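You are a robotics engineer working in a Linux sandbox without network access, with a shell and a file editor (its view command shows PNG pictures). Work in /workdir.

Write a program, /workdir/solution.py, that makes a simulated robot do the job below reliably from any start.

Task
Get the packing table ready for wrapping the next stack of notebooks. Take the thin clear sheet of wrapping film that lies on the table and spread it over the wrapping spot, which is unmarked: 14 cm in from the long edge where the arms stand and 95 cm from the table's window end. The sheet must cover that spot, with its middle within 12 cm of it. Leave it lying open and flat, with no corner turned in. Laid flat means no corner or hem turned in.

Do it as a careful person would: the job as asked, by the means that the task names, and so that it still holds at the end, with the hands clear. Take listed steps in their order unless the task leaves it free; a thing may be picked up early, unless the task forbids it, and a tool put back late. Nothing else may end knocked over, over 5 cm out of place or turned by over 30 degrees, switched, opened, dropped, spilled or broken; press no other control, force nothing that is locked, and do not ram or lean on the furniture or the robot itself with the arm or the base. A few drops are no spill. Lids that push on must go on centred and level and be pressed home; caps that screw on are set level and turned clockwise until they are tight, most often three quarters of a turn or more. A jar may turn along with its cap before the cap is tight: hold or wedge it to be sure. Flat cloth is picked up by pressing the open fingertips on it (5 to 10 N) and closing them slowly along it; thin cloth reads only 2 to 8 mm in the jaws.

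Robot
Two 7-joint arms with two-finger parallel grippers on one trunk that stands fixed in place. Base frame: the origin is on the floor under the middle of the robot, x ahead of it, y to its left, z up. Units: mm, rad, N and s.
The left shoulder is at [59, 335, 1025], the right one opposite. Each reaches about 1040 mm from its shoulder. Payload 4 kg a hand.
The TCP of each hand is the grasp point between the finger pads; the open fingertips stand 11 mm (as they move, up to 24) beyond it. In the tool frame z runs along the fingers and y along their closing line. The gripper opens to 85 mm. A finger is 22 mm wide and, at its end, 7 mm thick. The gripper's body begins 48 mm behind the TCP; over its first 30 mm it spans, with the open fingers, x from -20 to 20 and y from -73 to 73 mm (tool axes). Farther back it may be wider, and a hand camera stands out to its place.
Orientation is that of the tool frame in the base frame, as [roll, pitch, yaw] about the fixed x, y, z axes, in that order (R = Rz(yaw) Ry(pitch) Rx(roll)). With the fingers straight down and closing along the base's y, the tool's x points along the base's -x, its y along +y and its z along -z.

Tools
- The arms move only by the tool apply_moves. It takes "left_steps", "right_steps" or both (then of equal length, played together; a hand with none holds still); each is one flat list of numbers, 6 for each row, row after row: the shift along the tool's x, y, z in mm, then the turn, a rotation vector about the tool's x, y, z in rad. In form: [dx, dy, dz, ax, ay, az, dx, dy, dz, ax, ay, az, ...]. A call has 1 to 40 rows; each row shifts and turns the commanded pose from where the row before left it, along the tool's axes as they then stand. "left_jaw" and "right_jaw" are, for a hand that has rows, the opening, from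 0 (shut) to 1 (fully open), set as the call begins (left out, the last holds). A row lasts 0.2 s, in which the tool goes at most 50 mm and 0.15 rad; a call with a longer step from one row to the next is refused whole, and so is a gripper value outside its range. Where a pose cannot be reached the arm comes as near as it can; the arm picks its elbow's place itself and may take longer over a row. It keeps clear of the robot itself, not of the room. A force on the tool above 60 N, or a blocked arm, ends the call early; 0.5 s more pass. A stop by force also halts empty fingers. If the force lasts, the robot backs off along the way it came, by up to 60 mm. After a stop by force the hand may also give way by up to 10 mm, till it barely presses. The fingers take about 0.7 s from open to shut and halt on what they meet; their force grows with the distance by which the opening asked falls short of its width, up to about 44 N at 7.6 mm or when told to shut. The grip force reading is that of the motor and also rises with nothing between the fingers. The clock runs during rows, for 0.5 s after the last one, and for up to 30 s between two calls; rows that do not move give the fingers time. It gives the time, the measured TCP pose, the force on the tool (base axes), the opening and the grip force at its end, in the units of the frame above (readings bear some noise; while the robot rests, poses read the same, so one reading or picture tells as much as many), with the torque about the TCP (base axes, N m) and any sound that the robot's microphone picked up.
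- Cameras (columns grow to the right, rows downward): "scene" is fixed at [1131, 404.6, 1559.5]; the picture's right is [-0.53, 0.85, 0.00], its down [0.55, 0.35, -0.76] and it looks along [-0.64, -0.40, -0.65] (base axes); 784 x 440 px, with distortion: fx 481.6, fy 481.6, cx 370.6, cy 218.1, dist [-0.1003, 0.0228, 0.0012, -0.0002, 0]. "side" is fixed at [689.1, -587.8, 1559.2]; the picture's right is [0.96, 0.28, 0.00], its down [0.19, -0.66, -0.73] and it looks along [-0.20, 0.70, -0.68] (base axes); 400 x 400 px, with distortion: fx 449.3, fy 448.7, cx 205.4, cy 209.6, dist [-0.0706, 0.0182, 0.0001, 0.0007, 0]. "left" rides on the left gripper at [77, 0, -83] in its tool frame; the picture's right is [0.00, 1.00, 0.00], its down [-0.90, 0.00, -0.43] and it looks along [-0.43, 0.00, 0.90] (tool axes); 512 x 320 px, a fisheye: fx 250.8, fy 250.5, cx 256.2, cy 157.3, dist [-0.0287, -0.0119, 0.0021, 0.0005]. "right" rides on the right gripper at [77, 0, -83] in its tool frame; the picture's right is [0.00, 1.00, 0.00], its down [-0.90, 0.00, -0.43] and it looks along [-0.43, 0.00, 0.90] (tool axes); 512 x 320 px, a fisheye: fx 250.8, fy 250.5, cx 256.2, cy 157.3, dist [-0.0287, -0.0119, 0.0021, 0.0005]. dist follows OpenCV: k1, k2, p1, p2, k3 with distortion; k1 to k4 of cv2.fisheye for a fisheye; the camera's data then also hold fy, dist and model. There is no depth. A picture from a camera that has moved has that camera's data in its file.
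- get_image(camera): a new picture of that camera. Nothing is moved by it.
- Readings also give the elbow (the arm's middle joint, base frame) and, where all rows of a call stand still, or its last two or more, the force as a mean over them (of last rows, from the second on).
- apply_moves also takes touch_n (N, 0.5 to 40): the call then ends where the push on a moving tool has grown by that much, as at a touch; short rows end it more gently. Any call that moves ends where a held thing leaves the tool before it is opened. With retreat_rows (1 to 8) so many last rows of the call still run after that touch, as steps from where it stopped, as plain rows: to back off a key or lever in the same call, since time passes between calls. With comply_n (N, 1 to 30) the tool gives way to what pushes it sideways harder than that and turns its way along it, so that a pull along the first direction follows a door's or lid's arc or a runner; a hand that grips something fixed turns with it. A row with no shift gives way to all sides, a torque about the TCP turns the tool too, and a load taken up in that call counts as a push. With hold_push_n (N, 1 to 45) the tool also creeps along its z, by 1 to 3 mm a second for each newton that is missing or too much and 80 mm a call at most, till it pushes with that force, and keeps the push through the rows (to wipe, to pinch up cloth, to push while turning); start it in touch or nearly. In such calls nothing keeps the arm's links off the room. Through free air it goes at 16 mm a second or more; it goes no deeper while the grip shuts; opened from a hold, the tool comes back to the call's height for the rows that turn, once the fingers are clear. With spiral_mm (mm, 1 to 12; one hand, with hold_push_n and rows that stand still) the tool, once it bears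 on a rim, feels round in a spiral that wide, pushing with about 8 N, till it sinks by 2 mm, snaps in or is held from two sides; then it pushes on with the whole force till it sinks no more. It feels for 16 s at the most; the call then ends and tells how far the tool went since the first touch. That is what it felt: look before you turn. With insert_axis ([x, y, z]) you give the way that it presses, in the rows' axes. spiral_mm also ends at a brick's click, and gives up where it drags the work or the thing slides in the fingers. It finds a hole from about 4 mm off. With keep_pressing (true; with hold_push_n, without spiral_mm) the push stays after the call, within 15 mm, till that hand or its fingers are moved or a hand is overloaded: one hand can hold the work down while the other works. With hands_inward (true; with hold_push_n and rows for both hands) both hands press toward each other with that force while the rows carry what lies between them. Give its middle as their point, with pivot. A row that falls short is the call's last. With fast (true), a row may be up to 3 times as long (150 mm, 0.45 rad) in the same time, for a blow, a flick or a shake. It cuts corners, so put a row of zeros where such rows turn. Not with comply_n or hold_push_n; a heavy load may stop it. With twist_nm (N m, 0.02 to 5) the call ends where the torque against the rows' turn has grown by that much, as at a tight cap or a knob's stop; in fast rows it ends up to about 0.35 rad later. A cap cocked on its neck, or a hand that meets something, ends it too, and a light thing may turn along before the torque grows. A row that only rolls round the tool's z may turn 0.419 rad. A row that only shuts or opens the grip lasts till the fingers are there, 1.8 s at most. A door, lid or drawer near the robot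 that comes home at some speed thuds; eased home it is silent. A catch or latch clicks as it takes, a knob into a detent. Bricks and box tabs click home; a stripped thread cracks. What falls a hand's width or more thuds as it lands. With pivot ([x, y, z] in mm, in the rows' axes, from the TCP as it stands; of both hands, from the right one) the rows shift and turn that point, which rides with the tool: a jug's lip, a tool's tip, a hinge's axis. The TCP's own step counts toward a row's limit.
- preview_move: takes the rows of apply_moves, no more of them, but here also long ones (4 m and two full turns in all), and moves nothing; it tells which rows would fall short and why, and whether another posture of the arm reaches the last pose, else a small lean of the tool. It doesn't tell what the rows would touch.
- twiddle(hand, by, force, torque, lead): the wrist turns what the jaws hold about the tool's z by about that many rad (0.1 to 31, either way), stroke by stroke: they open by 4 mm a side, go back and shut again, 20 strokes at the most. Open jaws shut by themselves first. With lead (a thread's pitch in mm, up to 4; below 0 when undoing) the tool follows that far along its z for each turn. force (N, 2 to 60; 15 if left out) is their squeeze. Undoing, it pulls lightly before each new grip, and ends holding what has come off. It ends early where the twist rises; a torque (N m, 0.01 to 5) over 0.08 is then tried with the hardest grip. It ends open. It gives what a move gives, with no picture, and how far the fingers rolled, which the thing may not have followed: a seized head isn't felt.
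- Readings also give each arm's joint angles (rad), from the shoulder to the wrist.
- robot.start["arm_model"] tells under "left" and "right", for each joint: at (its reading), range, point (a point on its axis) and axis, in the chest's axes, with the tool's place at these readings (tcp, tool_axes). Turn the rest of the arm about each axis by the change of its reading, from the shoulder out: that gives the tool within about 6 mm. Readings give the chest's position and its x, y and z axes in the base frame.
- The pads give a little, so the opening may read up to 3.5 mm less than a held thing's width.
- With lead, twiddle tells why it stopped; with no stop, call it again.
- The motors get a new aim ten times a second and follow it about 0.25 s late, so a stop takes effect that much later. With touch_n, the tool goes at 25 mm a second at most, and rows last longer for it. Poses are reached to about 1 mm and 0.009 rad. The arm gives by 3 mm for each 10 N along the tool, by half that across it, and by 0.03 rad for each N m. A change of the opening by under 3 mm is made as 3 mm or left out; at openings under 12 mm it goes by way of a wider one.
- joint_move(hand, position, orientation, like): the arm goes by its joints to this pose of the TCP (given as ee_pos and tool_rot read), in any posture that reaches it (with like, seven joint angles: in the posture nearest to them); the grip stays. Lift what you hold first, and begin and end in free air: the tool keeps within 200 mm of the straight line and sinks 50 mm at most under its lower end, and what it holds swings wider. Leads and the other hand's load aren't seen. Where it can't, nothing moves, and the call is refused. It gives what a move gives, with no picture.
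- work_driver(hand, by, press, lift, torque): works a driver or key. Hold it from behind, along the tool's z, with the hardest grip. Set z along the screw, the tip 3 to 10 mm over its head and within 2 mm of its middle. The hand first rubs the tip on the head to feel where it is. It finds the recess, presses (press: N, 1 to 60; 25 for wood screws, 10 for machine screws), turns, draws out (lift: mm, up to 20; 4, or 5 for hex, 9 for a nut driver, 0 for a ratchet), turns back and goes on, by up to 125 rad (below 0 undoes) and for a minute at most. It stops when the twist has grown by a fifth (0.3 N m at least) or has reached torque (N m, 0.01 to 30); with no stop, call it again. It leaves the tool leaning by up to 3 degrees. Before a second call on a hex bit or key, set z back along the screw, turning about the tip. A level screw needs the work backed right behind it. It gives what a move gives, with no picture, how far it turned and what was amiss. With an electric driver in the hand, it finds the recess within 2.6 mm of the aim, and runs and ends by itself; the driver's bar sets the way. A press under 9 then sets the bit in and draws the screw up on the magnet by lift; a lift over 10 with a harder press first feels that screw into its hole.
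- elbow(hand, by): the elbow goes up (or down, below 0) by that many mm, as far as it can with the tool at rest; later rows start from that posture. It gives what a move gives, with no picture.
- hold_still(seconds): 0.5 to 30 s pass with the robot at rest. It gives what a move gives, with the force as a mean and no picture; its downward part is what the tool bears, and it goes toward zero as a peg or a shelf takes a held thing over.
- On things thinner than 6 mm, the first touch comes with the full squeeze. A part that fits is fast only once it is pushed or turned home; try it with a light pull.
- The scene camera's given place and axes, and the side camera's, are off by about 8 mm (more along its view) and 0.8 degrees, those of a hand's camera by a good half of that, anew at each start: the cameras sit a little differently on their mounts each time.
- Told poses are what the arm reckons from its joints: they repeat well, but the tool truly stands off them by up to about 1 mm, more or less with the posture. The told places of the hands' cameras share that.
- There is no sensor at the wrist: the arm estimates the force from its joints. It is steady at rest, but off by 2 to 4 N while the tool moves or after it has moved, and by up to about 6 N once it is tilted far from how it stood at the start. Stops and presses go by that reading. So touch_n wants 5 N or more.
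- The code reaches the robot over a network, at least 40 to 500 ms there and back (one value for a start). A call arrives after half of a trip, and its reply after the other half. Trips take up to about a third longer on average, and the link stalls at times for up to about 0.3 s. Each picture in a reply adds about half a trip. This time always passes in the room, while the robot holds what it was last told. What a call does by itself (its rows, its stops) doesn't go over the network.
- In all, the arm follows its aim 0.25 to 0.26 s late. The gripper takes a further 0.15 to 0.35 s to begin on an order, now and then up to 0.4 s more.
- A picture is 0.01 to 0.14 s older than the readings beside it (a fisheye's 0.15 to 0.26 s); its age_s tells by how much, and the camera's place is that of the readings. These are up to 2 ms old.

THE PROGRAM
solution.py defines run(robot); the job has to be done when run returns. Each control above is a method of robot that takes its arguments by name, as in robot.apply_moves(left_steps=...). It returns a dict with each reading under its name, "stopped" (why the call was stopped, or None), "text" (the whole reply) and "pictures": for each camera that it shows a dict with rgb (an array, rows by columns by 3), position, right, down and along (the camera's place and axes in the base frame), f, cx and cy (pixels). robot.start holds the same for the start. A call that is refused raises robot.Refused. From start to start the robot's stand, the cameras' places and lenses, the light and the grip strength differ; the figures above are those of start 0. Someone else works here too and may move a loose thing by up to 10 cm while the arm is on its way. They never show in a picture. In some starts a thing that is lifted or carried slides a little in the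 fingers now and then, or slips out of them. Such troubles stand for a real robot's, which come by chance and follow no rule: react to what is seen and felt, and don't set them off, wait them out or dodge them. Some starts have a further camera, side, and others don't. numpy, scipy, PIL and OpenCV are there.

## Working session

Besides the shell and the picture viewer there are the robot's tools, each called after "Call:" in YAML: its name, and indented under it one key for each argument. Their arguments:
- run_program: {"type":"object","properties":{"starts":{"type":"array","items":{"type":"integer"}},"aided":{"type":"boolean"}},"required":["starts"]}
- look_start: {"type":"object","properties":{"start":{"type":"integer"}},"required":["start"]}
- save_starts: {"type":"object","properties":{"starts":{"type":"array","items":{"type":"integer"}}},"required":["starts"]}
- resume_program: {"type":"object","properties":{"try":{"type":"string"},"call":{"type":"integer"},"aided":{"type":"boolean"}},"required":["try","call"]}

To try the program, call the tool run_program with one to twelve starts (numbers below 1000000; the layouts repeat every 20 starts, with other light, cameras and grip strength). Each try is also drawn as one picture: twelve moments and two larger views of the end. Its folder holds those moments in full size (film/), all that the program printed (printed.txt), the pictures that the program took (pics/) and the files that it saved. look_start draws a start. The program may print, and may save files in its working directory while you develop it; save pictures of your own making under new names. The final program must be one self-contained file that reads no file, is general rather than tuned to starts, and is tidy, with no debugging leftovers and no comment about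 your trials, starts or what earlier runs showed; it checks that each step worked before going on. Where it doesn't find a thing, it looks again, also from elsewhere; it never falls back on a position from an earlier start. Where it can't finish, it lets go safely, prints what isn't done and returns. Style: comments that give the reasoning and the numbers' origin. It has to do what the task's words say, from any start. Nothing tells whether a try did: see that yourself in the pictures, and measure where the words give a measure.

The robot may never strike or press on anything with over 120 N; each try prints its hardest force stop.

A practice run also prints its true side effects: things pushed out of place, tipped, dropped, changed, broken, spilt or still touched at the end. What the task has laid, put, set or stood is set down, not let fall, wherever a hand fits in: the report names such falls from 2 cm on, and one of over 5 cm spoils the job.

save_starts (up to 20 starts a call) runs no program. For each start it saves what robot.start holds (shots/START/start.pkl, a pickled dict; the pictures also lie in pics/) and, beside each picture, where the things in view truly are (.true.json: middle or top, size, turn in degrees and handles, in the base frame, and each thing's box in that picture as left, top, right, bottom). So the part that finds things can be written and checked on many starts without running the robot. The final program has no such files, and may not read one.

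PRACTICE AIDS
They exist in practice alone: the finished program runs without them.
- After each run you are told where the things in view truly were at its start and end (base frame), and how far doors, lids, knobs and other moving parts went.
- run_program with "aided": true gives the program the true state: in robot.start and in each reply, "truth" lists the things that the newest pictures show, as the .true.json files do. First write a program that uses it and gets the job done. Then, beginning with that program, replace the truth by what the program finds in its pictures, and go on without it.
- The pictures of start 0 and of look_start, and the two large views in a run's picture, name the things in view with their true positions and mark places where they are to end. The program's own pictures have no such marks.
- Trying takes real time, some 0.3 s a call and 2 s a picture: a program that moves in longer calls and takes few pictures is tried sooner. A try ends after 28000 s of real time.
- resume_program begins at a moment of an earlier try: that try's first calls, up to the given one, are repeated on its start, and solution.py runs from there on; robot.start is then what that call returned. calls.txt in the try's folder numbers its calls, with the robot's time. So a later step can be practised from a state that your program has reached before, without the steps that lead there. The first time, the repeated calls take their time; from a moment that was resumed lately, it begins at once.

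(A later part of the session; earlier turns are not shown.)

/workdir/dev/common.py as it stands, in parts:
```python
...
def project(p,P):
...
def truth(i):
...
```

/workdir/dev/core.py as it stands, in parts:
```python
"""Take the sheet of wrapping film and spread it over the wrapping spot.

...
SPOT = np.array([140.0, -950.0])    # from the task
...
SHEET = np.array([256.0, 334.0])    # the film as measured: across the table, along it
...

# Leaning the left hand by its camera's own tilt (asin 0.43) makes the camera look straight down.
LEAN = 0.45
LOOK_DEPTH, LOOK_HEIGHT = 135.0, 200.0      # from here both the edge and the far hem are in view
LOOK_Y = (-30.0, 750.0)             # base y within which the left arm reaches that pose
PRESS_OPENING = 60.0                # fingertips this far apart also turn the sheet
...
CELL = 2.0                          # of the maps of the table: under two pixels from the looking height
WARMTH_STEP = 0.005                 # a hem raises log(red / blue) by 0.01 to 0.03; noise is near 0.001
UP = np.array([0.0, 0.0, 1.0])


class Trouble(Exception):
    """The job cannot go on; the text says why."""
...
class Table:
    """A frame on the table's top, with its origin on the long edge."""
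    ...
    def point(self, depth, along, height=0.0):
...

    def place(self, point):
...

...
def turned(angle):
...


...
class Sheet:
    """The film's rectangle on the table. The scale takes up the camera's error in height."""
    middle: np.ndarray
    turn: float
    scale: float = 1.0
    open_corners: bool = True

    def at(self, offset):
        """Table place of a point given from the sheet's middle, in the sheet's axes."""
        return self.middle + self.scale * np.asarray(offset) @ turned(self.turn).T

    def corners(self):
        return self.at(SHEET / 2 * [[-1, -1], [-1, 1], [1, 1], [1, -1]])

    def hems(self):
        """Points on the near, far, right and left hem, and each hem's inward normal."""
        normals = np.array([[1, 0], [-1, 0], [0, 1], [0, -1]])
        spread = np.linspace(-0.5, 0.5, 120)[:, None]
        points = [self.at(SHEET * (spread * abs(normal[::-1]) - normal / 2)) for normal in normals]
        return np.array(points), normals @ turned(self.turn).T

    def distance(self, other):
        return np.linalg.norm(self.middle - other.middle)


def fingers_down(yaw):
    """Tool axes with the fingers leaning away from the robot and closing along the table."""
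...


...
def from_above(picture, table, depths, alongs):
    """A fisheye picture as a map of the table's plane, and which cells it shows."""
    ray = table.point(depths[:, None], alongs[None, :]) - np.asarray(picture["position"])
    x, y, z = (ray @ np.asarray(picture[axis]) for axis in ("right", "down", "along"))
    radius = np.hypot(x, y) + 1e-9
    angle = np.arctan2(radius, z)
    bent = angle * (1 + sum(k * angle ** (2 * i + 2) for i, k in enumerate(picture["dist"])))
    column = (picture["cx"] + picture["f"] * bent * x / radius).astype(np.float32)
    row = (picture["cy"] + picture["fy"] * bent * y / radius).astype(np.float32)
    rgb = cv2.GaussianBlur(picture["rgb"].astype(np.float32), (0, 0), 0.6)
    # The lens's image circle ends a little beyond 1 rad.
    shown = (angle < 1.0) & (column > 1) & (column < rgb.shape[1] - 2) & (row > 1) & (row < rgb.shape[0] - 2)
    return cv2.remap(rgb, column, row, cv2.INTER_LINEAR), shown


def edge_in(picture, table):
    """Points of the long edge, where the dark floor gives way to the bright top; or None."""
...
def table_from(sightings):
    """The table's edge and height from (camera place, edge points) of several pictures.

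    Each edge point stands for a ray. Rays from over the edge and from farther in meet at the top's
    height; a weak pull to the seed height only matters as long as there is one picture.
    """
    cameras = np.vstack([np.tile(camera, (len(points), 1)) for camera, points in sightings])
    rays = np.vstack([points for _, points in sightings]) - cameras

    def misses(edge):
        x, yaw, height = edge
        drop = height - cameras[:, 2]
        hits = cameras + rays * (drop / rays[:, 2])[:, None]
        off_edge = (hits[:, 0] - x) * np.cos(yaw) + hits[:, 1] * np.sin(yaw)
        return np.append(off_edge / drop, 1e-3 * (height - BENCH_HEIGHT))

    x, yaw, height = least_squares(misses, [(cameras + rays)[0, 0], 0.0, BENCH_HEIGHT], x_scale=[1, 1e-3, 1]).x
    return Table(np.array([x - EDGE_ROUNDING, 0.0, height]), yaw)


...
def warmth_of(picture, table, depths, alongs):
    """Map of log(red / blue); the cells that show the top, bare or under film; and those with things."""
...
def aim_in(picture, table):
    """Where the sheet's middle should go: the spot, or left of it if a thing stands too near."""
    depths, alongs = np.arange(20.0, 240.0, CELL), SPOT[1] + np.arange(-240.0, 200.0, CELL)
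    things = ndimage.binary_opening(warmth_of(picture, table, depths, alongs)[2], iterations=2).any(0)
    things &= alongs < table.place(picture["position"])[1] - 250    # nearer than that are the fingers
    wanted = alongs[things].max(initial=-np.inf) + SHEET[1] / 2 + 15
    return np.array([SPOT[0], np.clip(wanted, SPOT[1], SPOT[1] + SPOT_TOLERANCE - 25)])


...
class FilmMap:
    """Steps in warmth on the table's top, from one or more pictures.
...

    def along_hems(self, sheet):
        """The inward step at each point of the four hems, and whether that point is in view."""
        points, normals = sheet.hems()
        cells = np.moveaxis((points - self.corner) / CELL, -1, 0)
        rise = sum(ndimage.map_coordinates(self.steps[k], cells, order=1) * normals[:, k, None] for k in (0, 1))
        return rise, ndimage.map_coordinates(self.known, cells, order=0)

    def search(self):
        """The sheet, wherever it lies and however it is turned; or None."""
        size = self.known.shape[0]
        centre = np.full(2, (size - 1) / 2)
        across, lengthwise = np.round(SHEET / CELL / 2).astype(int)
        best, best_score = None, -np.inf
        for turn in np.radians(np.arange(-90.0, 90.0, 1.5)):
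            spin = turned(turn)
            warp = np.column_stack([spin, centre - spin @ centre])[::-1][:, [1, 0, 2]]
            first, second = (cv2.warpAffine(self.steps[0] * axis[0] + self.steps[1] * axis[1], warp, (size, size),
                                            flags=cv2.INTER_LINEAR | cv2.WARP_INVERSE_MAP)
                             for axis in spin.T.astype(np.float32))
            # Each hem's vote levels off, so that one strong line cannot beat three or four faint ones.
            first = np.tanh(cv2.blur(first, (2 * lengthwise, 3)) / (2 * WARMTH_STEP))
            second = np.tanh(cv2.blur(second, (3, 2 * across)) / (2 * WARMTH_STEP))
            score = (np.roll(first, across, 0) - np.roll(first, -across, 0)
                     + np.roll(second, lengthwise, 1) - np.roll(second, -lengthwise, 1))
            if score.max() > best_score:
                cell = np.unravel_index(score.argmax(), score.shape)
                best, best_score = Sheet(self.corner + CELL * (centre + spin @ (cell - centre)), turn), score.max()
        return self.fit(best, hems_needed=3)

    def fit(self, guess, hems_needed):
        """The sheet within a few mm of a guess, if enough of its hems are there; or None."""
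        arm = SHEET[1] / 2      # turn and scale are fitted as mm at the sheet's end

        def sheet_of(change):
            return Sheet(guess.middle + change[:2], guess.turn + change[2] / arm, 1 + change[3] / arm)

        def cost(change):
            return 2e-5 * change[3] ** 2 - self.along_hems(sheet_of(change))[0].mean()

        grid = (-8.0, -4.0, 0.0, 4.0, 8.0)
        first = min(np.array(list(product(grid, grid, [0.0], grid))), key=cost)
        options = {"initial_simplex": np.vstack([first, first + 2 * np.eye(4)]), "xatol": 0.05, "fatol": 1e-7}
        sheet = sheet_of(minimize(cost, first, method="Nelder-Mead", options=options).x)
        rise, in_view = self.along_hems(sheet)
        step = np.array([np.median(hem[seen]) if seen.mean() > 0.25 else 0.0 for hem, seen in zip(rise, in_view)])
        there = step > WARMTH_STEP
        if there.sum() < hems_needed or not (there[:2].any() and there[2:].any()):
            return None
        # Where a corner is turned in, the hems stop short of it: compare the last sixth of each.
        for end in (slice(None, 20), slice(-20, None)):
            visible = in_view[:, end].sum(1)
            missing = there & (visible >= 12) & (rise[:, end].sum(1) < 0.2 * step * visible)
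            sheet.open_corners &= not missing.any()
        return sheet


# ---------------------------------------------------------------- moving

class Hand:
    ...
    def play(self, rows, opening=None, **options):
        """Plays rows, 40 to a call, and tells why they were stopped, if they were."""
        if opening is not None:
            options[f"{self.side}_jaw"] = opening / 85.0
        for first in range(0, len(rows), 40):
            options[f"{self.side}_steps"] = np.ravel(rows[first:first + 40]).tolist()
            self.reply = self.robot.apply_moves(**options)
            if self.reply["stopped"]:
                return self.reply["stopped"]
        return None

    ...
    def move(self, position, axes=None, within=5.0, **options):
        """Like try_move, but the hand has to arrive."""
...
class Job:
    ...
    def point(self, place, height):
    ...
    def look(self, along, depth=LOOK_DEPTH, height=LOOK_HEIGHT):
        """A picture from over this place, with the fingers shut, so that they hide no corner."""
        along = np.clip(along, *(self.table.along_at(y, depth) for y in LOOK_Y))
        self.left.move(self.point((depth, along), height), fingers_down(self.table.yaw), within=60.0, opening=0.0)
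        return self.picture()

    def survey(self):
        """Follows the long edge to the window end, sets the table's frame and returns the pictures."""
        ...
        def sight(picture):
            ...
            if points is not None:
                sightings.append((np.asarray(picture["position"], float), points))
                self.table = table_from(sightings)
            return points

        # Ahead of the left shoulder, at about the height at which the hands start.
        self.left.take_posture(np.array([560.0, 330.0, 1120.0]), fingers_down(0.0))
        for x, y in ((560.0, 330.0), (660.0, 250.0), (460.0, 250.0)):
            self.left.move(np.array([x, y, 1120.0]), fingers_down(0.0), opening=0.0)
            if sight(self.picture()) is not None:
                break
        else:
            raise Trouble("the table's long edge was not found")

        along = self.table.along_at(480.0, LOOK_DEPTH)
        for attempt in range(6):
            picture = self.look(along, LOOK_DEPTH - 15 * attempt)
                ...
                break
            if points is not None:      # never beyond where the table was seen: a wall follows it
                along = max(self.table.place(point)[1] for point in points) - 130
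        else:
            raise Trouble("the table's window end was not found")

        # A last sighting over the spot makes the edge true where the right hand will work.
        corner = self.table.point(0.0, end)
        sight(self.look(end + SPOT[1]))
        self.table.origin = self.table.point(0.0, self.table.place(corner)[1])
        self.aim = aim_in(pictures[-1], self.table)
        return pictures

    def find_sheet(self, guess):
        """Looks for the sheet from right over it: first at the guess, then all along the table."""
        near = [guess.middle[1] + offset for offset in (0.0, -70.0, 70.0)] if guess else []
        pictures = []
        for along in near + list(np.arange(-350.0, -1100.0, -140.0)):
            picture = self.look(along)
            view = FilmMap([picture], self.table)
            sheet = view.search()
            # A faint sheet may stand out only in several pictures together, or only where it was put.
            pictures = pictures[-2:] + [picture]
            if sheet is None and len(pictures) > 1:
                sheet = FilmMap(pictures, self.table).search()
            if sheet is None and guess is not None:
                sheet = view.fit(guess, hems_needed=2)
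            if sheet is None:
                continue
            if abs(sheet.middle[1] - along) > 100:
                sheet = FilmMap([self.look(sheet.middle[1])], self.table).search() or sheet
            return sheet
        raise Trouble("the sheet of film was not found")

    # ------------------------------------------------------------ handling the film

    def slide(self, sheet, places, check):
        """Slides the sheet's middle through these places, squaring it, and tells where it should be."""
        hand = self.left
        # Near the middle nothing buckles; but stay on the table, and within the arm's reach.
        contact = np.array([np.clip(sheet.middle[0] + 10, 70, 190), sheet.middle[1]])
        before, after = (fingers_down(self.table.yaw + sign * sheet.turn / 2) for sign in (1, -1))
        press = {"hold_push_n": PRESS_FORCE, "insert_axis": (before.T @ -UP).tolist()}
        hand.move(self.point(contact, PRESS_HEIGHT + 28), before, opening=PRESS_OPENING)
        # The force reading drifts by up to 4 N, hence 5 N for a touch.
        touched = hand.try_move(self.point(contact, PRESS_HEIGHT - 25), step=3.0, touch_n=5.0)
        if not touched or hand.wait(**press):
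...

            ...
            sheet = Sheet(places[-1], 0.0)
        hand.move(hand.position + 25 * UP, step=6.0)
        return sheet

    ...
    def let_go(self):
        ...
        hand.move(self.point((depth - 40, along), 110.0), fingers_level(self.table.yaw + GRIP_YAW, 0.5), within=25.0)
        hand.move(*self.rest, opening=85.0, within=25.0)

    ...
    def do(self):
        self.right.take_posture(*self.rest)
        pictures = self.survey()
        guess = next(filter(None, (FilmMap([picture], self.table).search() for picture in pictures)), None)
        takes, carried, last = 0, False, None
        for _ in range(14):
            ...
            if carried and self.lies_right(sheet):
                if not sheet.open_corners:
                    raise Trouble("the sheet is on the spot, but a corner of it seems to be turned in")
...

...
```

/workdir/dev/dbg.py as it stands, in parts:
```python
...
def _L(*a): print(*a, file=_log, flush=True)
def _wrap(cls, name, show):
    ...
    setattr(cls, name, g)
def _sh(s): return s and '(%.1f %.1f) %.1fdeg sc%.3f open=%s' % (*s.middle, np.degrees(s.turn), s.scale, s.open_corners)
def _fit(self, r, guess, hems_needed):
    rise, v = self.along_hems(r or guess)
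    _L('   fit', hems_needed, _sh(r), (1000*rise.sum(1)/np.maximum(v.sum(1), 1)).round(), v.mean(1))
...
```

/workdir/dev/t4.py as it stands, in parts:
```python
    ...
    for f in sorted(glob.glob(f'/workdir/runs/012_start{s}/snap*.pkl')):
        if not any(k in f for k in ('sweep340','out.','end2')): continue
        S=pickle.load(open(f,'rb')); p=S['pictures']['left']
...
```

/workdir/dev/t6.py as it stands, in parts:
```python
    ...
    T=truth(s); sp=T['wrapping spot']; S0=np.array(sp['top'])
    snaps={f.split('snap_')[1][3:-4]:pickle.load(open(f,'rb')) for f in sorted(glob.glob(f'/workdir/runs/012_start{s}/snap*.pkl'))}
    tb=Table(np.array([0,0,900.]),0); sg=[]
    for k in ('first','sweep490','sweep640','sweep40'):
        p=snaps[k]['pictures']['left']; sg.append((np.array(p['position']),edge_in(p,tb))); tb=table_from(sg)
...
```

View /workdir/dev/a.png

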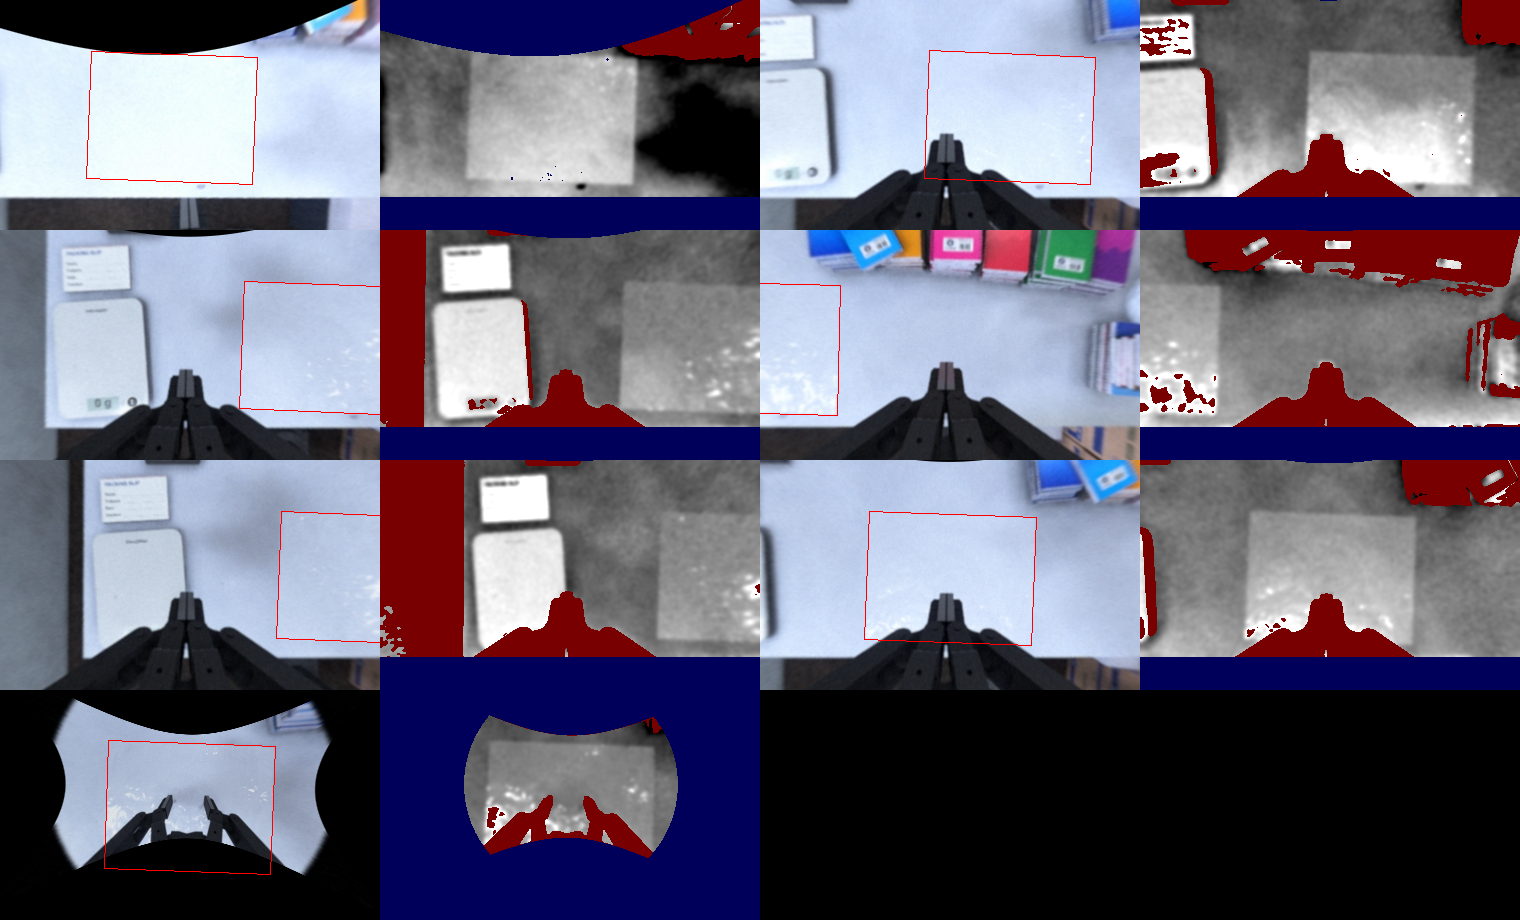

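```bash
cd /workdir; cat > dev/t8.py <<'E'
import sys,time; sys.path.insert(0,'/workdir/dev')
from common import *
from core import *
np.set_printoptions(precision=0,suppress=True,linewidth=220)
ims=[]
for s in (0,1,5,15):
    T=truth(s); sp=T['wrapping spot']; S0=np.array(sp['top'])
    snaps={f.split('snap_')[1][3:-4]:pickle.load(open(f,'rb')) for f in sorted(glob.glob(f'/workdir/runs/012_start{s}/snap*.pkl'))}
    tb=Table(np.array([0,0,900.]),0); sg=[]
    for k in ('first','sweep490','sweep640','sweep40'):
        p=snaps[k]['pictures']['left']; sg.append((np.array(p['position']),edge_in(p,tb))); tb=table_from(sg)
    tb.origin=tb.point(0,tb.place(S0)[1]+950)
    p=snaps['end1']['pictures']['left']; M=FilmMap([p],tb); sh=M.search(); r,v=M.along_hems(sh)
    print(s,sh.corners().ravel())
    for h in range(4): print('  ',np.array([1000*r[h,i:i+10][v[h,i:i+10]].mean() if v[h,i:i+10].any() else np.nan for i in range(0,120,10)]))
    a=tb.place(p['position'])[1]; depths,alongs=np.arange(-60,400,2.),a+np.arange(-380,380,2.)
    w,top,things=warmth_of(p,tb,depths,alongs); rgb,_=from_above(p,tb,depths,alongs)
    ok=top; w=np.where(ok,w,0); w=cv2.GaussianBlur(w,(0,0),1.5)/np.maximum(cv2.GaussianBlur(ok*1.,(0,0),1.5),1e-3)
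    g=np.clip((w-np.median(w[ok]))*1500+128,0,255); im=np.dstack([g]*3); im[~ok]=(0,0,90); im[things]=(120,0,0); im=im.astype('u1')
    ims.append(np.hstack([rgb.astype('u1')[::-1,::-1],im[::-1,::-1]]))
cv2.imwrite('/workdir/dev/a.png',np.vstack([np.hstack(ims[i:i+2]) for i in range(0,len(ims),2)])[...,::-1])
E
python dev/t8.py
```

```text
0 [   10. -1119.     7.  -784.   264.  -782.   266. -1117.]
   [nan nan nan nan nan nan nan nan nan nan nan nan]
   [21. 19. 21. 21. 19. 18. 18. 21. 23. 25. 26. 27.]
   [-2.  4. 12. 16. 17. 23. 23. 22. 19. 19. 14. 14.]
   [25. 18. 21. 13. 19. 16. 18. 19. 21. 20. 23. 22.]
1 [   11. -1123.    -1.  -782.   260.  -773.   272. -1114.]
   [nan nan nan nan nan nan nan nan nan nan nan nan]
   [16. 22. 25. 22. 23. 20. 20. 21. 22. 23. 29. 26.]
   [-3.  6. 16. 14. 17. 22. 19. 15. 14. 13. 13. 11.]
   [16. 18. 13. 17. 19. 20. 19. 21. 22. 20. 22. 21.]
5 [   11. -1115.     2.  -786.   254.  -779.   263. -1108.]
   [nan nan nan nan nan nan nan nan nan nan nan nan]
   [20. 33. 30. 29. 20. 15. 16. 18. 21. 23. 24. 26.]
   [nan 13. 22. 23. 23. 24. 21. 16. 28. 20. 18. 26.]
   [25. 23. 25. 23. 24. 25. 27. 27. 27. 27. 26. 25.]
15 [   12. -1124.     2.  -787.   261.  -779.   271. -1117.]
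   [nan nan nan nan nan nan nan nan nan nan nan nan]
   [30. 31. 30. 27. 23. 22. 21. 21. 21. 27. 29. 26.]
   [-3.  4. 13. 14. 19. 25. 27. 24. 25. 14. 14. 18.]
   [32. 22. 26. 21. 19. 17. 20. 19. 21. 20. 25. 24.]
```

View /workdir/dev/a.png

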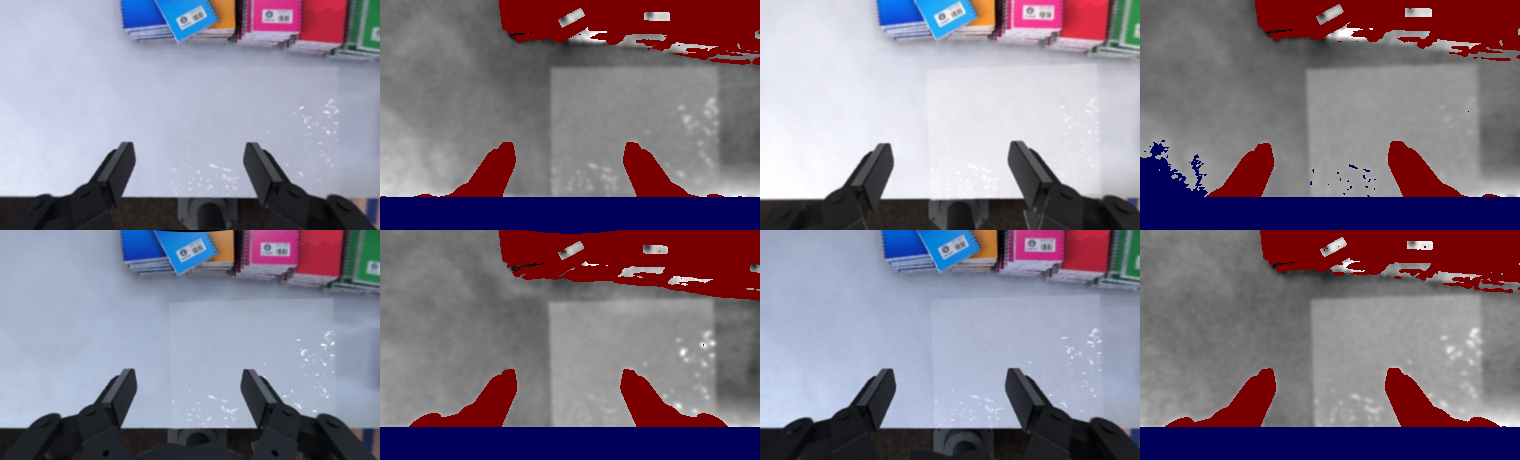

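```bash
cd /workdir; python - <<'E'
s=open('dev/core.py').read()
def rep(a,b):
    global s
    assert s.count(a)==1,(s.count(a),a); s=s.replace(a,b)
rep('    open_corners: bool = True\n','')
a=s.index('    def along_hems'); b=s.index('    def search')
s=s[:a]+'''    def across(self, lines, normals):
        """The step along the normal at each point of some lines, and whether that point is in view."""
        cells = np.moveaxis((lines - self.corner) / CELL, -1, 0)
        rise = sum(ndimage.map_coordinates(self.steps[k], cells, order=1) * normals[:, k, None] for k in (0, 1))
        return rise, ndimage.map_coordinates(self.known, cells, order=0)

    def step_of(self, lines, normals, share):
        """The median step across each line; 0 for one with less than that share of it in view."""
        return np.array([np.median(rise[seen]) if seen.mean() > share else 0.0
                         for rise, seen in zip(*self.across(lines, normals))])

'''+s[b:]
rep("self.along_hems(sheet_of(change))[0].mean()","self.across(*sheet_of(change).hems())[0].mean()")
a=s.index('        rise, in_view = self.along_hems(sheet)'); b=s.index('# ---------------------------------------------------------------- moving')
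s=s[:a]+'''        there = self.step_of(*sheet.hems(), share=0.25) > WARMTH_STEP
        return sheet if there.sum() >= hems_needed and there[:2].any() and there[2:].any() else None

    def fold(self, sheet):
        """The highest step across a corner. One that is turned in is bare, with two layers behind it."""
        lines, normals = [], []
        for side, a, b in product(CORNERS, *[np.arange(30.0, 130.0, 6.0)] * 2):
            lines.append(sheet.at(side * (SHEET / 2 - np.linspace([a, 0], [0, b], 30))))
            normals.append(turned(sheet.turn) @ (-side * [b, a]) / np.hypot(a, b))
        return self.step_of(np.array(lines), np.array(normals), share=0.6).max()


'''+s[b:]
rep("self.at(SHEET / 2 * [[-1, -1], [-1, 1], [1, 1], [1, -1]])","self.at(SHEET / 2 * CORNERS)")
rep("UP = np.array([0.0, 0.0, 1.0])\n","UP = np.array([0.0, 0.0, 1.0])\nCORNERS = np.array([[-1, -1], [-1, 1], [1, 1], [1, -1]])\n")
rep("np.arange(20.0, 240.0, CELL)","np.arange(60.0, 240.0, CELL)")
open('dev/core.py','w').write(s)
E
cat > dev/t9.py <<'E'
import sys,time; sys.path.insert(0,'/workdir/dev')
from common import *
from core import *
np.set_printoptions(precision=0,suppress=True,linewidth=220)
def paint(p,tb,sh,side,a,b):
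    # synthetic fold: take the film's tint off the corner and double it behind the crease
    q=dict(p); tri=lambda t: np.concatenate([np.linspace(t[i],t[(i+1)%3],20) for i in range(3)])
    A,B,C=np.array([a,0.]),np.array([0.,b]),np.zeros(2); n=np.array([b,a])/np.hypot(a,b); D=2*(A@n)*n
    rgb=p['rgb'].astype('f4')
    for t,k in (((A,B,C),-1),((A,B,D),1)):
        pl=sh.at(side*(SHEET/2-tri(t))); u,v,_=project(p,tb.point(pl[:,0],pl[:,1]))
        m=np.zeros(rgb.shape[:2],'u1'); cv2.fillPoly(m,[np.c_[u,v].round().astype('i4')],1); rgb[...,0]*=np.exp(k*0.022*m)
    q['rgb']=np.clip(rgb,0,255); return q
for s in (0,1,5,8,13,15):
    T=truth(s); sp=T['wrapping spot']; S0=np.array(sp['top'])
    snaps={f.split('snap_')[1][3:-4]:pickle.load(open(f,'rb')) for f in sorted(glob.glob(f'/workdir/runs/012_start{s}/snap*.pkl'))}
    tb=Table(np.array([0,0,900.]),0); sg=[]
    for k in ('first','sweep490','sweep640','sweep40'):
        p=snaps[k]['pictures']['left']; sg.append((np.array(p['position']),edge_in(p,tb))); tb=table_from(sg)
    tb.origin=tb.point(0,tb.place(S0)[1]+950); o=[]
    for k in ('sweep490','sweep340','sweep190','end1','end2'):
        p=snaps[k]['pictures']['left']; M=FilmMap([p],tb); sh=M.search(); o.append(M.fold(sh)*1000)
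    p=snaps['end1']['pictures']['left']; sh=FilmMap([p],tb).search()
    print(s,np.array(o),'synthetic',np.array([1000*FilmMap([paint(p,tb,sh,c,50,65)],tb).fold(sh) for c in CORNERS]),aim_in(p,tb))
E
python dev/t9.py
```

```text
0 [11.  7. 13.  6.  5.] synthetic [33. 36. 37. 32.] [ 140. -950.]
1 [4. 4. 9. 5. 3.] synthetic [32. 10. 37. 34.] [ 140. -950.]
5 [ 6.  5. 23. 11.  3.] synthetic [18. 36. 37. 32.] [ 140. -950.]
8 [ 7. 32. 13.  8.  8.] synthetic [32. 12. 36. 33.] [ 140. -950.]
13 [11. 29. 17.  7.  6.] synthetic [32. 22. 39. 36.] [ 140. -950.]
15 [10. 15. 13.  6.  6.] synthetic [31. 36. 37. 35.] [ 140. -950.]
```

```bash
cd /workdir; python - <<'E'
s=open('dev/core.py').read()
def rep(a,b):
    global s
    assert s.count(a)==1,(s.count(a),a); s=s.replace(a,b)
rep('''        """A picture from over this place, with the fingers shut, so that they hide no corner."""''',
'''        """A picture from over this place. The fingers are open: shut, their links hide the edge."""''')
rep("within=60.0, opening=0.0)","within=60.0, opening=OPEN)")
rep("fingers_down(0.0), opening=0.0)","fingers_down(0.0), opening=OPEN)")
s=s.replace("opening=85.0","opening=OPEN").replace("opening / 85.0","opening / OPEN")
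rep("# Leaning the left","OPEN = 85.0                         # the grippers' widest opening\n\n# Leaning the left")
rep("LOOK_Y = (","LOOK_ASIDE = 110.0                  # this far left of the sheet's middle, no finger hides a corner\nLOOK_Y = (")
rep("UP = np.array([0.0, 0.0, 1.0])\n","FOLD_STEP = 0.02                    # two layers give about 0.04; a flat sheet shows up to 0.01\nUP = np.array([0.0, 0.0, 1.0])\n")
rep("sight(self.look(end + SPOT[1]))","sight(self.look(end + SPOT[1] + LOOK_ASIDE))")
a=s.index('    def find_sheet'); b=s.index('    # ------------------------------------------------------------ handling the film')
s=s[:a]+'''    def find_sheet(self, guess):
        """Looks for the sheet from over it: first at the guess, then all along the table."""
        near = [guess.middle[1] + aside for aside in (LOOK_ASIDE, 0.0, -LOOK_ASIDE)] if guess else []
        pictures = []
        for along in near + list(np.arange(-350.0, -1100.0, -140.0)):
            pictures = pictures[-2:] + [self.look(along)]
            sheet = FilmMap(pictures[-1:], self.table).search()
            # A faint sheet may stand out only in several pictures together, or only by two hems.
            if sheet is None and len(pictures) > 1:
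                together = FilmMap(pictures, self.table)
                sheet = together.search() or guess and together.fit(guess, hems_needed=2)
            if sheet is None:
                continue
            if abs(sheet.middle[1] - along) > 2 * LOOK_ASIDE:
                sheet = FilmMap([self.look(sheet.middle[1] + LOOK_ASIDE)], self.table).search() or sheet
            return sheet
        raise Trouble("the sheet of film was not found")

    def lies_open(self, sheet):
        """Glints can pass for a fold, but unlike a fold they move with the point of view."""
        views = (FilmMap([self.look(sheet.middle[1] + LOOK_ASIDE + shift)], self.table) for shift in (0, 50, -40))
        return any(view.fold(sheet) < FOLD_STEP for view in views)

'''+s[b:]
rep("if not sheet.open_corners:","if not self.lies_open(sheet):")
rep("        pictures = self.survey()\n        guess = next(filter(None, (FilmMap([picture], self.table).search() for picture in pictures)), None)\n",
"        guess = FilmMap(self.survey(), self.table).search()\n")
rep("hand.move(hand.position + 25 * UP, step=6.0)","hand.move(hand.position + 30 * UP, step=6.0, within=15.0)")
open('dev/core.py','w').write(s)
s=open('dev/dbg.py').read()
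rep(" sc%.3f open=%s' % (*s.middle, np.degrees(s.turn), s.scale, s.open_corners)"," sc%.3f' % (*s.middle, np.degrees(s.turn), s.scale)")
rep("rise, v = self.along_hems(r or guess)","rise, v = self.across(*(r or guess).hems())")
s+='''_wrap(FilmMap, 'fold', lambda s, r, *a: _L('   fold %.0f' % (1000*r)))
def _mv(s, r, position, *a, **k):
    if np.linalg.norm(s.position-position) > 2.5 and 'touch_n' not in k: _L('   miss', s.side, position, s.position-position, list(k))
_wrap(Hand, 'try_move', _mv)
'''
open('dev/dbg.py','w').write(s)
E
cat dev/core.py dev/dbg.py > solution.py; python -m pyflakes dev/core.py 2>&1 | head
```

```text
python3.13: No module named pyflakes
```

Call:
run_program:
  starts: [100,113,105]

```text
start 100: the program ran to its end; ended at 96 s after 40 calls; force stops 0; side effects: none; picture: runs/016_start100/film.png
truly, at the start (base frame, mm): wrapping film sheet middle [721.0, 354.0, 900.0], its own corners [[612.0, 534.0, 900.0], [576.0, 202.0, 900.0], [831.0, 174.0, 900.0], [867.0, 506.0, 900.0]], 100% lying open; wrapping spot top [669.0, -38.0, 900.0], turned -94.0 degrees; notebook cover middle [644.0, -369.0, 995.0], turned to -0.0 degrees (shut 0.0, open 185.0); spiral notebook middle [643.0, -369.0, 991.0], turned 175.0 degrees
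truly, at the end (base frame, mm): wrapping film sheet middle [668.0, -36.0, 900.0], its own corners [[553.0, 140.0, 900.0], [527.0, -193.0, 900.0], [783.0, -213.0, 900.0], [809.0, 120.0, 900.0]], 100% lying open; wrapping spot top [669.0, -38.0, 900.0], turned -94.0 degrees; spiral notebook middle [643.0, -369.0, 991.0], turned 175.0 degrees; notebook cover middle [644.0, -369.0, 995.0], turned to -0.0 degrees (shut 0.0, open 185.0); spiral notebook middle [643.0, -368.0, 975.0], turned 175.0 degrees; notebook cover middle [644.0, -368.0, 979.0], turned to -0.0 degrees (shut 0.0, open 185.0); notebook cover middle [650.0, -349.0, 947.0], turned to -0.0 degrees (shut 0.0, open 185.0); notebook cover middle [651.0, -370.0, 987.0], turned to -0.0 degrees (shut 0.0, open 185.0); notebook cover middle [644.0, -367.0, 963.0], turned to -0.0 degrees (shut 0.0, open 185.0); spiral notebook middle [642.0, -367.0, 959.0], turned 175.0 degrees; notebook cover middle [647.0, -368.0, 971.0], turned to -0.0 degrees (shut 0.0, open 185.0); spiral notebook middle [650.0, -350.0, 943.0], turned 82.0 degrees; spiral notebook middle [653.0, -370.0, 983.0], turned 176.0 degrees; spiral notebook middle [649.0, -368.0, 967.0], turned 175.0 degrees; notebook cover middle [650.0, -352.0, 939.0], turned to -0.0 degrees (shut 0.0, open 185.0); spiral notebook middle [650.0, -350.0, 935.0], turned 81.0 degrees
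truly, parts that move: notebook cover turns from 0 (shut) to 185 (open) degrees: -0 at the start, -0 to -0 on the way, -0 at the end; notebook cover turns from 0 (shut) to 185 (open) degrees: -0 at the start, -0 to -0 on the way, -0 at the end; notebook cover turns from 0 (shut) to 185 (open) degrees: -0 at the start, -0 to -0 on the way, -0 at the end; notebook cover turns from 0 (shut) to 185 (open) degrees: -0 at the start, -0 to -0 on the way, -0 at the end; notebook cover turns from 0 (shut) to 185 (open) degrees: -0 at the start, -0 to -0 on the way, -0 at the end; notebook cover turns from 0 (shut) to 185 (open) degrees: -0 at the start, -0 to -0 on the way, -0 at the end; notebook cover turns from 0 (shut) to 185 (open) degrees: -0 at the start, -0 to -0 on the way, -0 at the end; notebook cover turns from 0 (shut) to 185 (open) degrees: -0 at the start, -0 to -0 on the way, -0 at the end
The sheet lies open and flat, its middle 1 mm from the spot.

start 113: the program ran to its end; ended at 85 s after 40 calls; force stops 0; side effects: none; picture: runs/016_start113/film.png
truly, at the start (base frame, mm): wrapping film sheet middle [696.0, 284.0, 900.0], its own corners [[588.0, 464.0, 900.0], [550.0, 132.0, 900.0], [804.0, 103.0, 900.0], [843.0, 435.0, 900.0]], 100% lying open; wrapping spot top [641.0, -108.0, 900.0], turned -94.0 degrees; notebook cover middle [614.0, -439.0, 995.0], turned to -0.0 degrees (shut 0.0, open 185.0); spiral notebook middle [612.0, -439.0, 991.0], turned 175.0 degrees; notebook cover middle [614.0, -438.0, 979.0], turned to -0.0 degrees (shut 0.0, open 185.0); spiral notebook middle [612.0, -438.0, 975.0], turned 175.0 degrees; notebook cover middle [621.0, -440.0, 987.0], turned to -0.0 degrees (shut 0.0, open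 185.0); spiral notebook middle [623.0, -440.0, 983.0], turned 175.0 degrees; notebook cover middle [617.0, -438.0, 971.0], turned to -0.0 degrees (shut 0.0, open 185.0); notebook cover middle [620.0, -418.0, 947.0], turned to -0.0 degrees (shut 0.0, open 185.0); notebook cover middle [614.0, -437.0, 963.0], turned to -0.0 degrees (shut 0.0, open 185.0); spiral notebook middle [612.0, -436.0, 959.0], turned 175.0 degrees; spiral notebook middle [619.0, -438.0, 967.0], turned 174.0 degrees
truly, at the end (base frame, mm): wrapping film sheet middle [643.0, -96.0, 900.0], its own corners [[525.0, 78.0, 900.0], [505.0, -255.0, 900.0], [761.0, -271.0, 900.0], [781.0, 63.0, 900.0]], 100% lying open; wrapping spot top [641.0, -108.0, 900.0], turned -94.0 degrees; spiral notebook middle [612.0, -439.0, 991.0], turned 175.0 degrees; notebook cover middle [614.0, -439.0, 995.0], turned to -0.0 degrees (shut 0.0, open 185.0); notebook cover middle [620.0, -418.0, 947.0], turned to -0.0 degrees (shut 0.0, open 185.0); spiral notebook middle [612.0, -438.0, 975.0], turned 175.0 degrees; notebook cover middle [614.0, -438.0, 979.0], turned to -0.0 degrees (shut 0.0, open 185.0); spiral notebook middle [620.0, -420.0, 943.0], turned 81.0 degrees; notebook cover middle [621.0, -440.0, 987.0], turned to -0.0 degrees (shut 0.0, open 185.0); spiral notebook middle [620.0, -420.0, 935.0], turned 80.0 degrees; notebook cover middle [614.0, -437.0, 963.0], turned to -0.0 degrees (shut 0.0, open 185.0); spiral notebook middle [612.0, -436.0, 959.0], turned 175.0 degrees; notebook cover middle [617.0, -438.0, 971.0], turned to -0.0 degrees (shut 0.0, open 185.0); notebook cover middle [620.0, -418.0, 931.0], turned to -0.0 degrees (shut 0.0, open 185.0); spiral notebook middle [623.0, -440.0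, 983.0], turned 175.0 degrees; spiral notebook middle [619.0, -438.0, 967.0], turned 174.0 degrees
truly, parts that move: notebook cover turns from 0 (shut) to 185 (open) degrees: -0 at the start, -0 to -0 on the way, -0 at the end; notebook cover turns from 0 (shut) to 185 (open) degrees: -0 at the start, -0 to -0 on the way, -0 at the end; notebook cover turns from 0 (shut) to 185 (open) degrees: -0 at the start, -0 to -0 on the way, -0 at the end; notebook cover turns from 0 (shut) to 185 (open) degrees: -0 at the start, -0 to -0 on the way, -0 at the end; notebook cover turns from 0 (shut) to 185 (open) degrees: -0 at the start, -0 to -0 on the way, -0 at the end; notebook cover turns from 0 (shut) to 185 (open) degrees: -0 at the start, -0 to -0 on the way, -0 at the end; notebook cover turns from 0 (shut) to 185 (open) degrees: -0 at the start, -0 to -0 on the way, -0 at the end; bench scale tare button slides from 0 (shut) to 2 (open) mm: -0 at the start, -0 to -0 on the way, -0 at the end
The sheet lies open and flat, its middle 2 mm from the spot.

start 105: the program ran to its end; ended at 88 s after 42 calls; force stops 0; side effects: none; picture: runs/016_start105/film.png
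truly, at the start (base frame, mm): wrapping film sheet middle [646.0, 369.0, 900.0], its own corners [[515.0, 534.0, 900.0], [521.0, 200.0, 900.0], [777.0, 204.0, 900.0], [771.0, 538.0, 900.0]], 100% lying open; wrapping spot top [643.0, -26.0, 900.0], turned -87.0 degrees; notebook cover middle [659.0, -358.0, 995.0], turned to -0.0 degrees (shut 0.0, open 185.0); spiral notebook middle [657.0, -358.0, 991.0], turned -177.0 degrees; notebook cover middle [659.0, -357.0, 979.0], turned to -0.0 degrees (shut 0.0, open 185.0); notebook cover middle [662.0, -337.0, 947.0], turned to -0.0 degrees (shut 0.0, open 185.0); spiral notebook middle [657.0, -357.0, 975.0], turned -177.0 degrees; notebook cover middle [666.0, -358.0, 987.0], turned to -0.0 degrees (shut 0.0, open 185.0); spiral notebook middle [662.0, -338.0, 943.0], turned 89.0 degrees; notebook cover middle [662.0, -356.0, 971.0], turned to -0.0 degrees (shut 0.0, open 185.0); spiral notebook middle [668.0, -358.0, 983.0], turned -177.0 degrees; notebook cover middle [658.0, -356.0, 963.0], turned to -0.0 degrees (shut 0.0, open 185.0); spiral notebook middle [657.0, -356.0, 959.0], turned -178.0 degrees; spiral notebook middle [663.0, -356.0, 967.0], turned -178.0 degrees; spiral notebook middle [662.0, -338.0, 935.0], turned 88.0 degrees; notebook cover middle [662.0, -337.0, 931.0], turned to -0.0 degrees (shut 0.0, open 185.0)
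truly, at the end (base frame, mm): wrapping film sheet middle [643.0, -24.0, 900.0], its own corners [[503.0, 133.0, 900.0], [528.0, -200.0, 900.0], [783.0, -181.0, 900.0], [758.0, 152.0, 900.0]], 100% lying open; wrapping spot top [643.0, -26.0, 900.0], turned -87.0 degrees; spiral notebook middle [657.0, -358.0, 991.0], turned -177.0 degrees; notebook cover middle [659.0, -358.0, 995.0], turned to -0.0 degrees (shut 0.0, open 185.0); spiral notebook middle [657.0, -357.0, 975.0], turned -177.0 degrees; notebook cover middle [659.0, -357.0, 979.0], turned to -0.0 degrees (shut 0.0, open 185.0); notebook cover middle [662.0, -337.0, 947.0], turned to -0.0 degrees (shut 0.0, open 185.0); spiral notebook middle [662.0, -338.0, 943.0], turned 89.0 degrees; notebook cover middle [666.0, -358.0, 987.0], turned to -0.0 degrees (shut 0.0, open 185.0); notebook cover middle [658.0, -356.0, 963.0], turned to -0.0 degrees (shut 0.0, open 185.0); spiral notebook middle [657.0, -356.0, 959.0], turned -178.0 degrees; notebook cover middle [662.0, -356.0, 971.0], turned to -0.0 degrees (shut 0.0, open 185.0); spiral notebook middle [668.0, -358.0, 983.0], turned -177.0 degrees; spiral notebook middle [662.0, -338.0, 935.0], turned 88.0 degrees; spiral notebook middle [663.0, -356.0, 967.0], turned -178.0 degrees; notebook cover middle [662.0, -337.0, 931.0], turned to -0.0 degrees (shut 0.0, open 185.0)
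truly, parts that move: notebook cover turns from 0 (shut) to 185 (open) degrees: -0 at the start, -0 to -0 on the way, -0 at the end; notebook cover turns from 0 (shut) to 185 (open) degrees: -0 at the start, -0 to -0 on the way, -0 at the end; notebook cover turns from 0 (shut) to 185 (open) degrees: -0 at the start, -0 to -0 on the way, -0 at the end; notebook cover turns from 0 (shut) to 185 (open) degrees: -0 at the start, -0 to -0 on the way, -0 at the end; notebook cover turns from 0 (shut) to 185 (open) degrees: -0 at the start, -0 to -0 on the way, -0 at the end; notebook cover turns from 0 (shut) to 185 (open) degrees: -0 at the start, -0 to -0 on the way, -0 at the end; notebook cover turns from 0 (shut) to 185 (open) degrees: -0 at the start, -0 to -0 on the way, -0 at the end; bench scale tare button slides from 0 (shut) to 2 (open) mm: -0 at the start, -0 to -0 on the way, -0 at the end
The sheet lies open and flat, its middle 2 mm from the spot.
```

```bash
cd /workdir; cp dev/core.py dev/core_v1.py; for s in 100 113 105; do echo == $s; cat runs/016_start$s/log.txt; done
```

```text
== 100
posture right [1.171, -0.209, 0.175, 2.297, 1.117, 0.691, 0.005]
posture left [-0.183, 0.138, -0.208, 1.573, 0.042, 0.984, -0.033]
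survey 4 [596.5 922.9 890.1] -4.14 spot [667.6 -34.7 890.1] aim [ 140. -950.]
   fit 3 (163.8 -556.3) -2.1deg sc1.004 [31. 23. 36. 26.] [1. 1. 1. 1.]
   miss left [ 699.   468.1 1090.1] [ 1.1 -2.4 -0.6] ['opening']
   fit 3 (163.4 -556.5) -2.0deg sc1.003 [26. 30. 33. 43.] [0.3 1.  1.  0.7]
found (163.4 -556.5) -2.0deg sc1.003 base [719.3 356.1 890.1] t 32.5
   fit 2 (165.3 -556.7) -2.2deg sc1.013 [ 0. 26. 19. 20.] [0.  1.  0.8 0.5]
   miss left [655.5 267.9 952.1] [-1.2  0.1 -5.2] ['step']
slid (96.4 -651.9) 0.0deg sc1.000 felt z 900.0
   fit 3 (95.7 -650.8) -0.8deg sc1.003 [ 0. 33. 25. 32.] [0.  1.  0.8 0.8]
found (95.7 -650.8) -0.8deg sc1.003 base [645.  266.9 890.1] t 49.9
   holds True 1.4 [3.2, 0.1, -0.5] [1.405, 1.15, 0.199, 1.175, 1.503, 1.005, -0.712]
   holds True 1.4 [2.6, -0.3, -1.2] [1.403, 1.096, 0.194, 1.185, 1.489, 1.007, -0.661]
   holds True 1.4 [0.0, 1.5, -1.9] [1.255, 0.794, 0.323, 2.222, 2.236, 1.049, -1.593]
laid (140.3 -950.1) -0.8deg sc1.000
   fit 3 (140.0 -948.5) -0.0deg sc1.000 [16. 31. 17. 35.] [0.5 1.  0.9 0.9]
found (140.0 -948.5) -0.0deg sc1.000 base [667.7 -33.2 890.1] t 89.7
   fold 10
== 113
posture right [1.147, -0.208, 0.155, 2.297, 1.114, 0.688, 0.009]
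posture left [-0.202, 0.138, -0.234, 1.576, 0.051, 0.981, -0.035]
survey 4 [575.7 859.2 901.1] -4.14 spot [646.7 -98.4 901.1] aim [ 140. -950.]
   fit 3 (163.9 -563.8) -2.2deg sc1.002 [20. 22. 23. 21.] [1. 1. 1. 1.]
   fit 3 (163.6 -564.5) -2.0deg sc1.002 [27. 23. 20. 26.] [0.5 1.  1.  0.9]
found (163.6 -564.5) -2.0deg sc1.002 base [698.1 284.4 901.1] t 29.9
   fit 2 (162.1 -564.6) -2.1deg sc1.016 [ 0. 24. 31. 19.] [0.  1.  0.7 0.4]
   miss left [635.5 202.1 952.8] [-0.9 -0.5 -3.3] ['step']
slid (96.2 -651.9) 0.0deg sc1.000 felt z 900.8
   fit 3 (97.2 -650.6) 0.5deg sc0.999 [ 0. 26. 19. 27.] [0.  1.  0.8 0.8]
found (97.2 -650.6) 0.5deg sc0.999 base [625.6 203.3 901.1] t 45.6
   holds True 1.7 [0.7, -1.1, 2.0] [1.417, 1.133, 0.171, 1.201, 1.51, 1.035, -0.723]
   holds True 1.7 [3.1, -2.8, 0.9] [1.417, 1.089, 0.169, 1.201, 1.499, 1.042, -0.679]
   miss right [519.3  -0.4 938.8] [-1.9  1.3  1.1] ['step']
   holds True 1.7 [1.4, -1.6, 2.0] [1.269, 0.78, 0.274, 2.25, 2.187, 1.093, -1.578]
laid (139.9 -949.8) 0.5deg sc1.000
   fit 3 (139.4 -947.7) 0.8deg sc1.001 [ 2. 23. 15. 25.] [0.2 1.  1.  1. ]
found (139.4 -947.7) 0.8deg sc1.001 base [646.3 -96.  901.1] t 79.8
   fold 5
== 105
posture right [1.138, -0.209, 0.148, 2.304, 1.124, 0.677, -0.002]
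posture left [-0.093, 0.134, -0.101, 1.574, 0.016, 0.988, -0.007]
   miss left [ 637.    85.6 1101.6] [ 2.1  1.5 -3.3] ['opening']
survey 5 [460.4 918.4 896. ] 2.79 spot [646.5 -23.7 896. ] aim [ 140. -950.]
   fit 3 (162.6 -556.5) -2.3deg sc1.005 [22. 20. 21. 22.] [1. 1. 1. 1.]
   fit 3 (162.0 -555.8) -2.4deg sc1.006 [23. 22. 19. 23.] [0.6 1.  1.  1. ]
found (162.0 -555.8) -2.4deg sc1.006 base [649.2 371.1 896. ] t 31.2
   fit 2 (161.8 -555.9) -2.5deg sc1.012 [ 0. 24. 27. 25.] [0.  1.  0.7 0.6]
   miss left [598.9 278.  952.1] [-2.6 -1.3 -5.6] ['step']
slid (96.7 -647.8) 0.0deg sc1.000 felt z 900.1
   fit 3 (95.1 -648.4) 0.6deg sc1.004 [ 0. 25. 18. 24.] [0.  1.  0.8 0.8]
found (95.1 -648.4) 0.6deg sc1.004 base [586.9 275.3 896. ] t 46.3
   holds True 1.7 [1.6, -2.7, 1.8] [1.447, 1.063, 0.112, 1.407, 1.696, 1.037, -0.894]
   holds True 1.7 [2.0, -1.8, 1.5] [1.442, 1.005, 0.103, 1.41, 1.676, 1.03, -0.84]
   holds True 1.7 [0.5, -1.5, 1.0] [1.164, 0.756, 0.209, 2.339, 2.395, 1.171, -1.641]
laid (140.9 -950.9) 0.6deg sc1.000
   miss left [ 636.2   85.  1100.1] [-1.9  1.7 -1.5] ['opening']
   fit 3 (138.5 -950.5) 1.1deg sc1.007 [ 0. 24. 15. 23.] [0. 1. 1. 1.]
found (138.5 -950.5) 1.1deg sc1.007 base [645.  -24.3 896. ] t 82.3
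   fold 6
```

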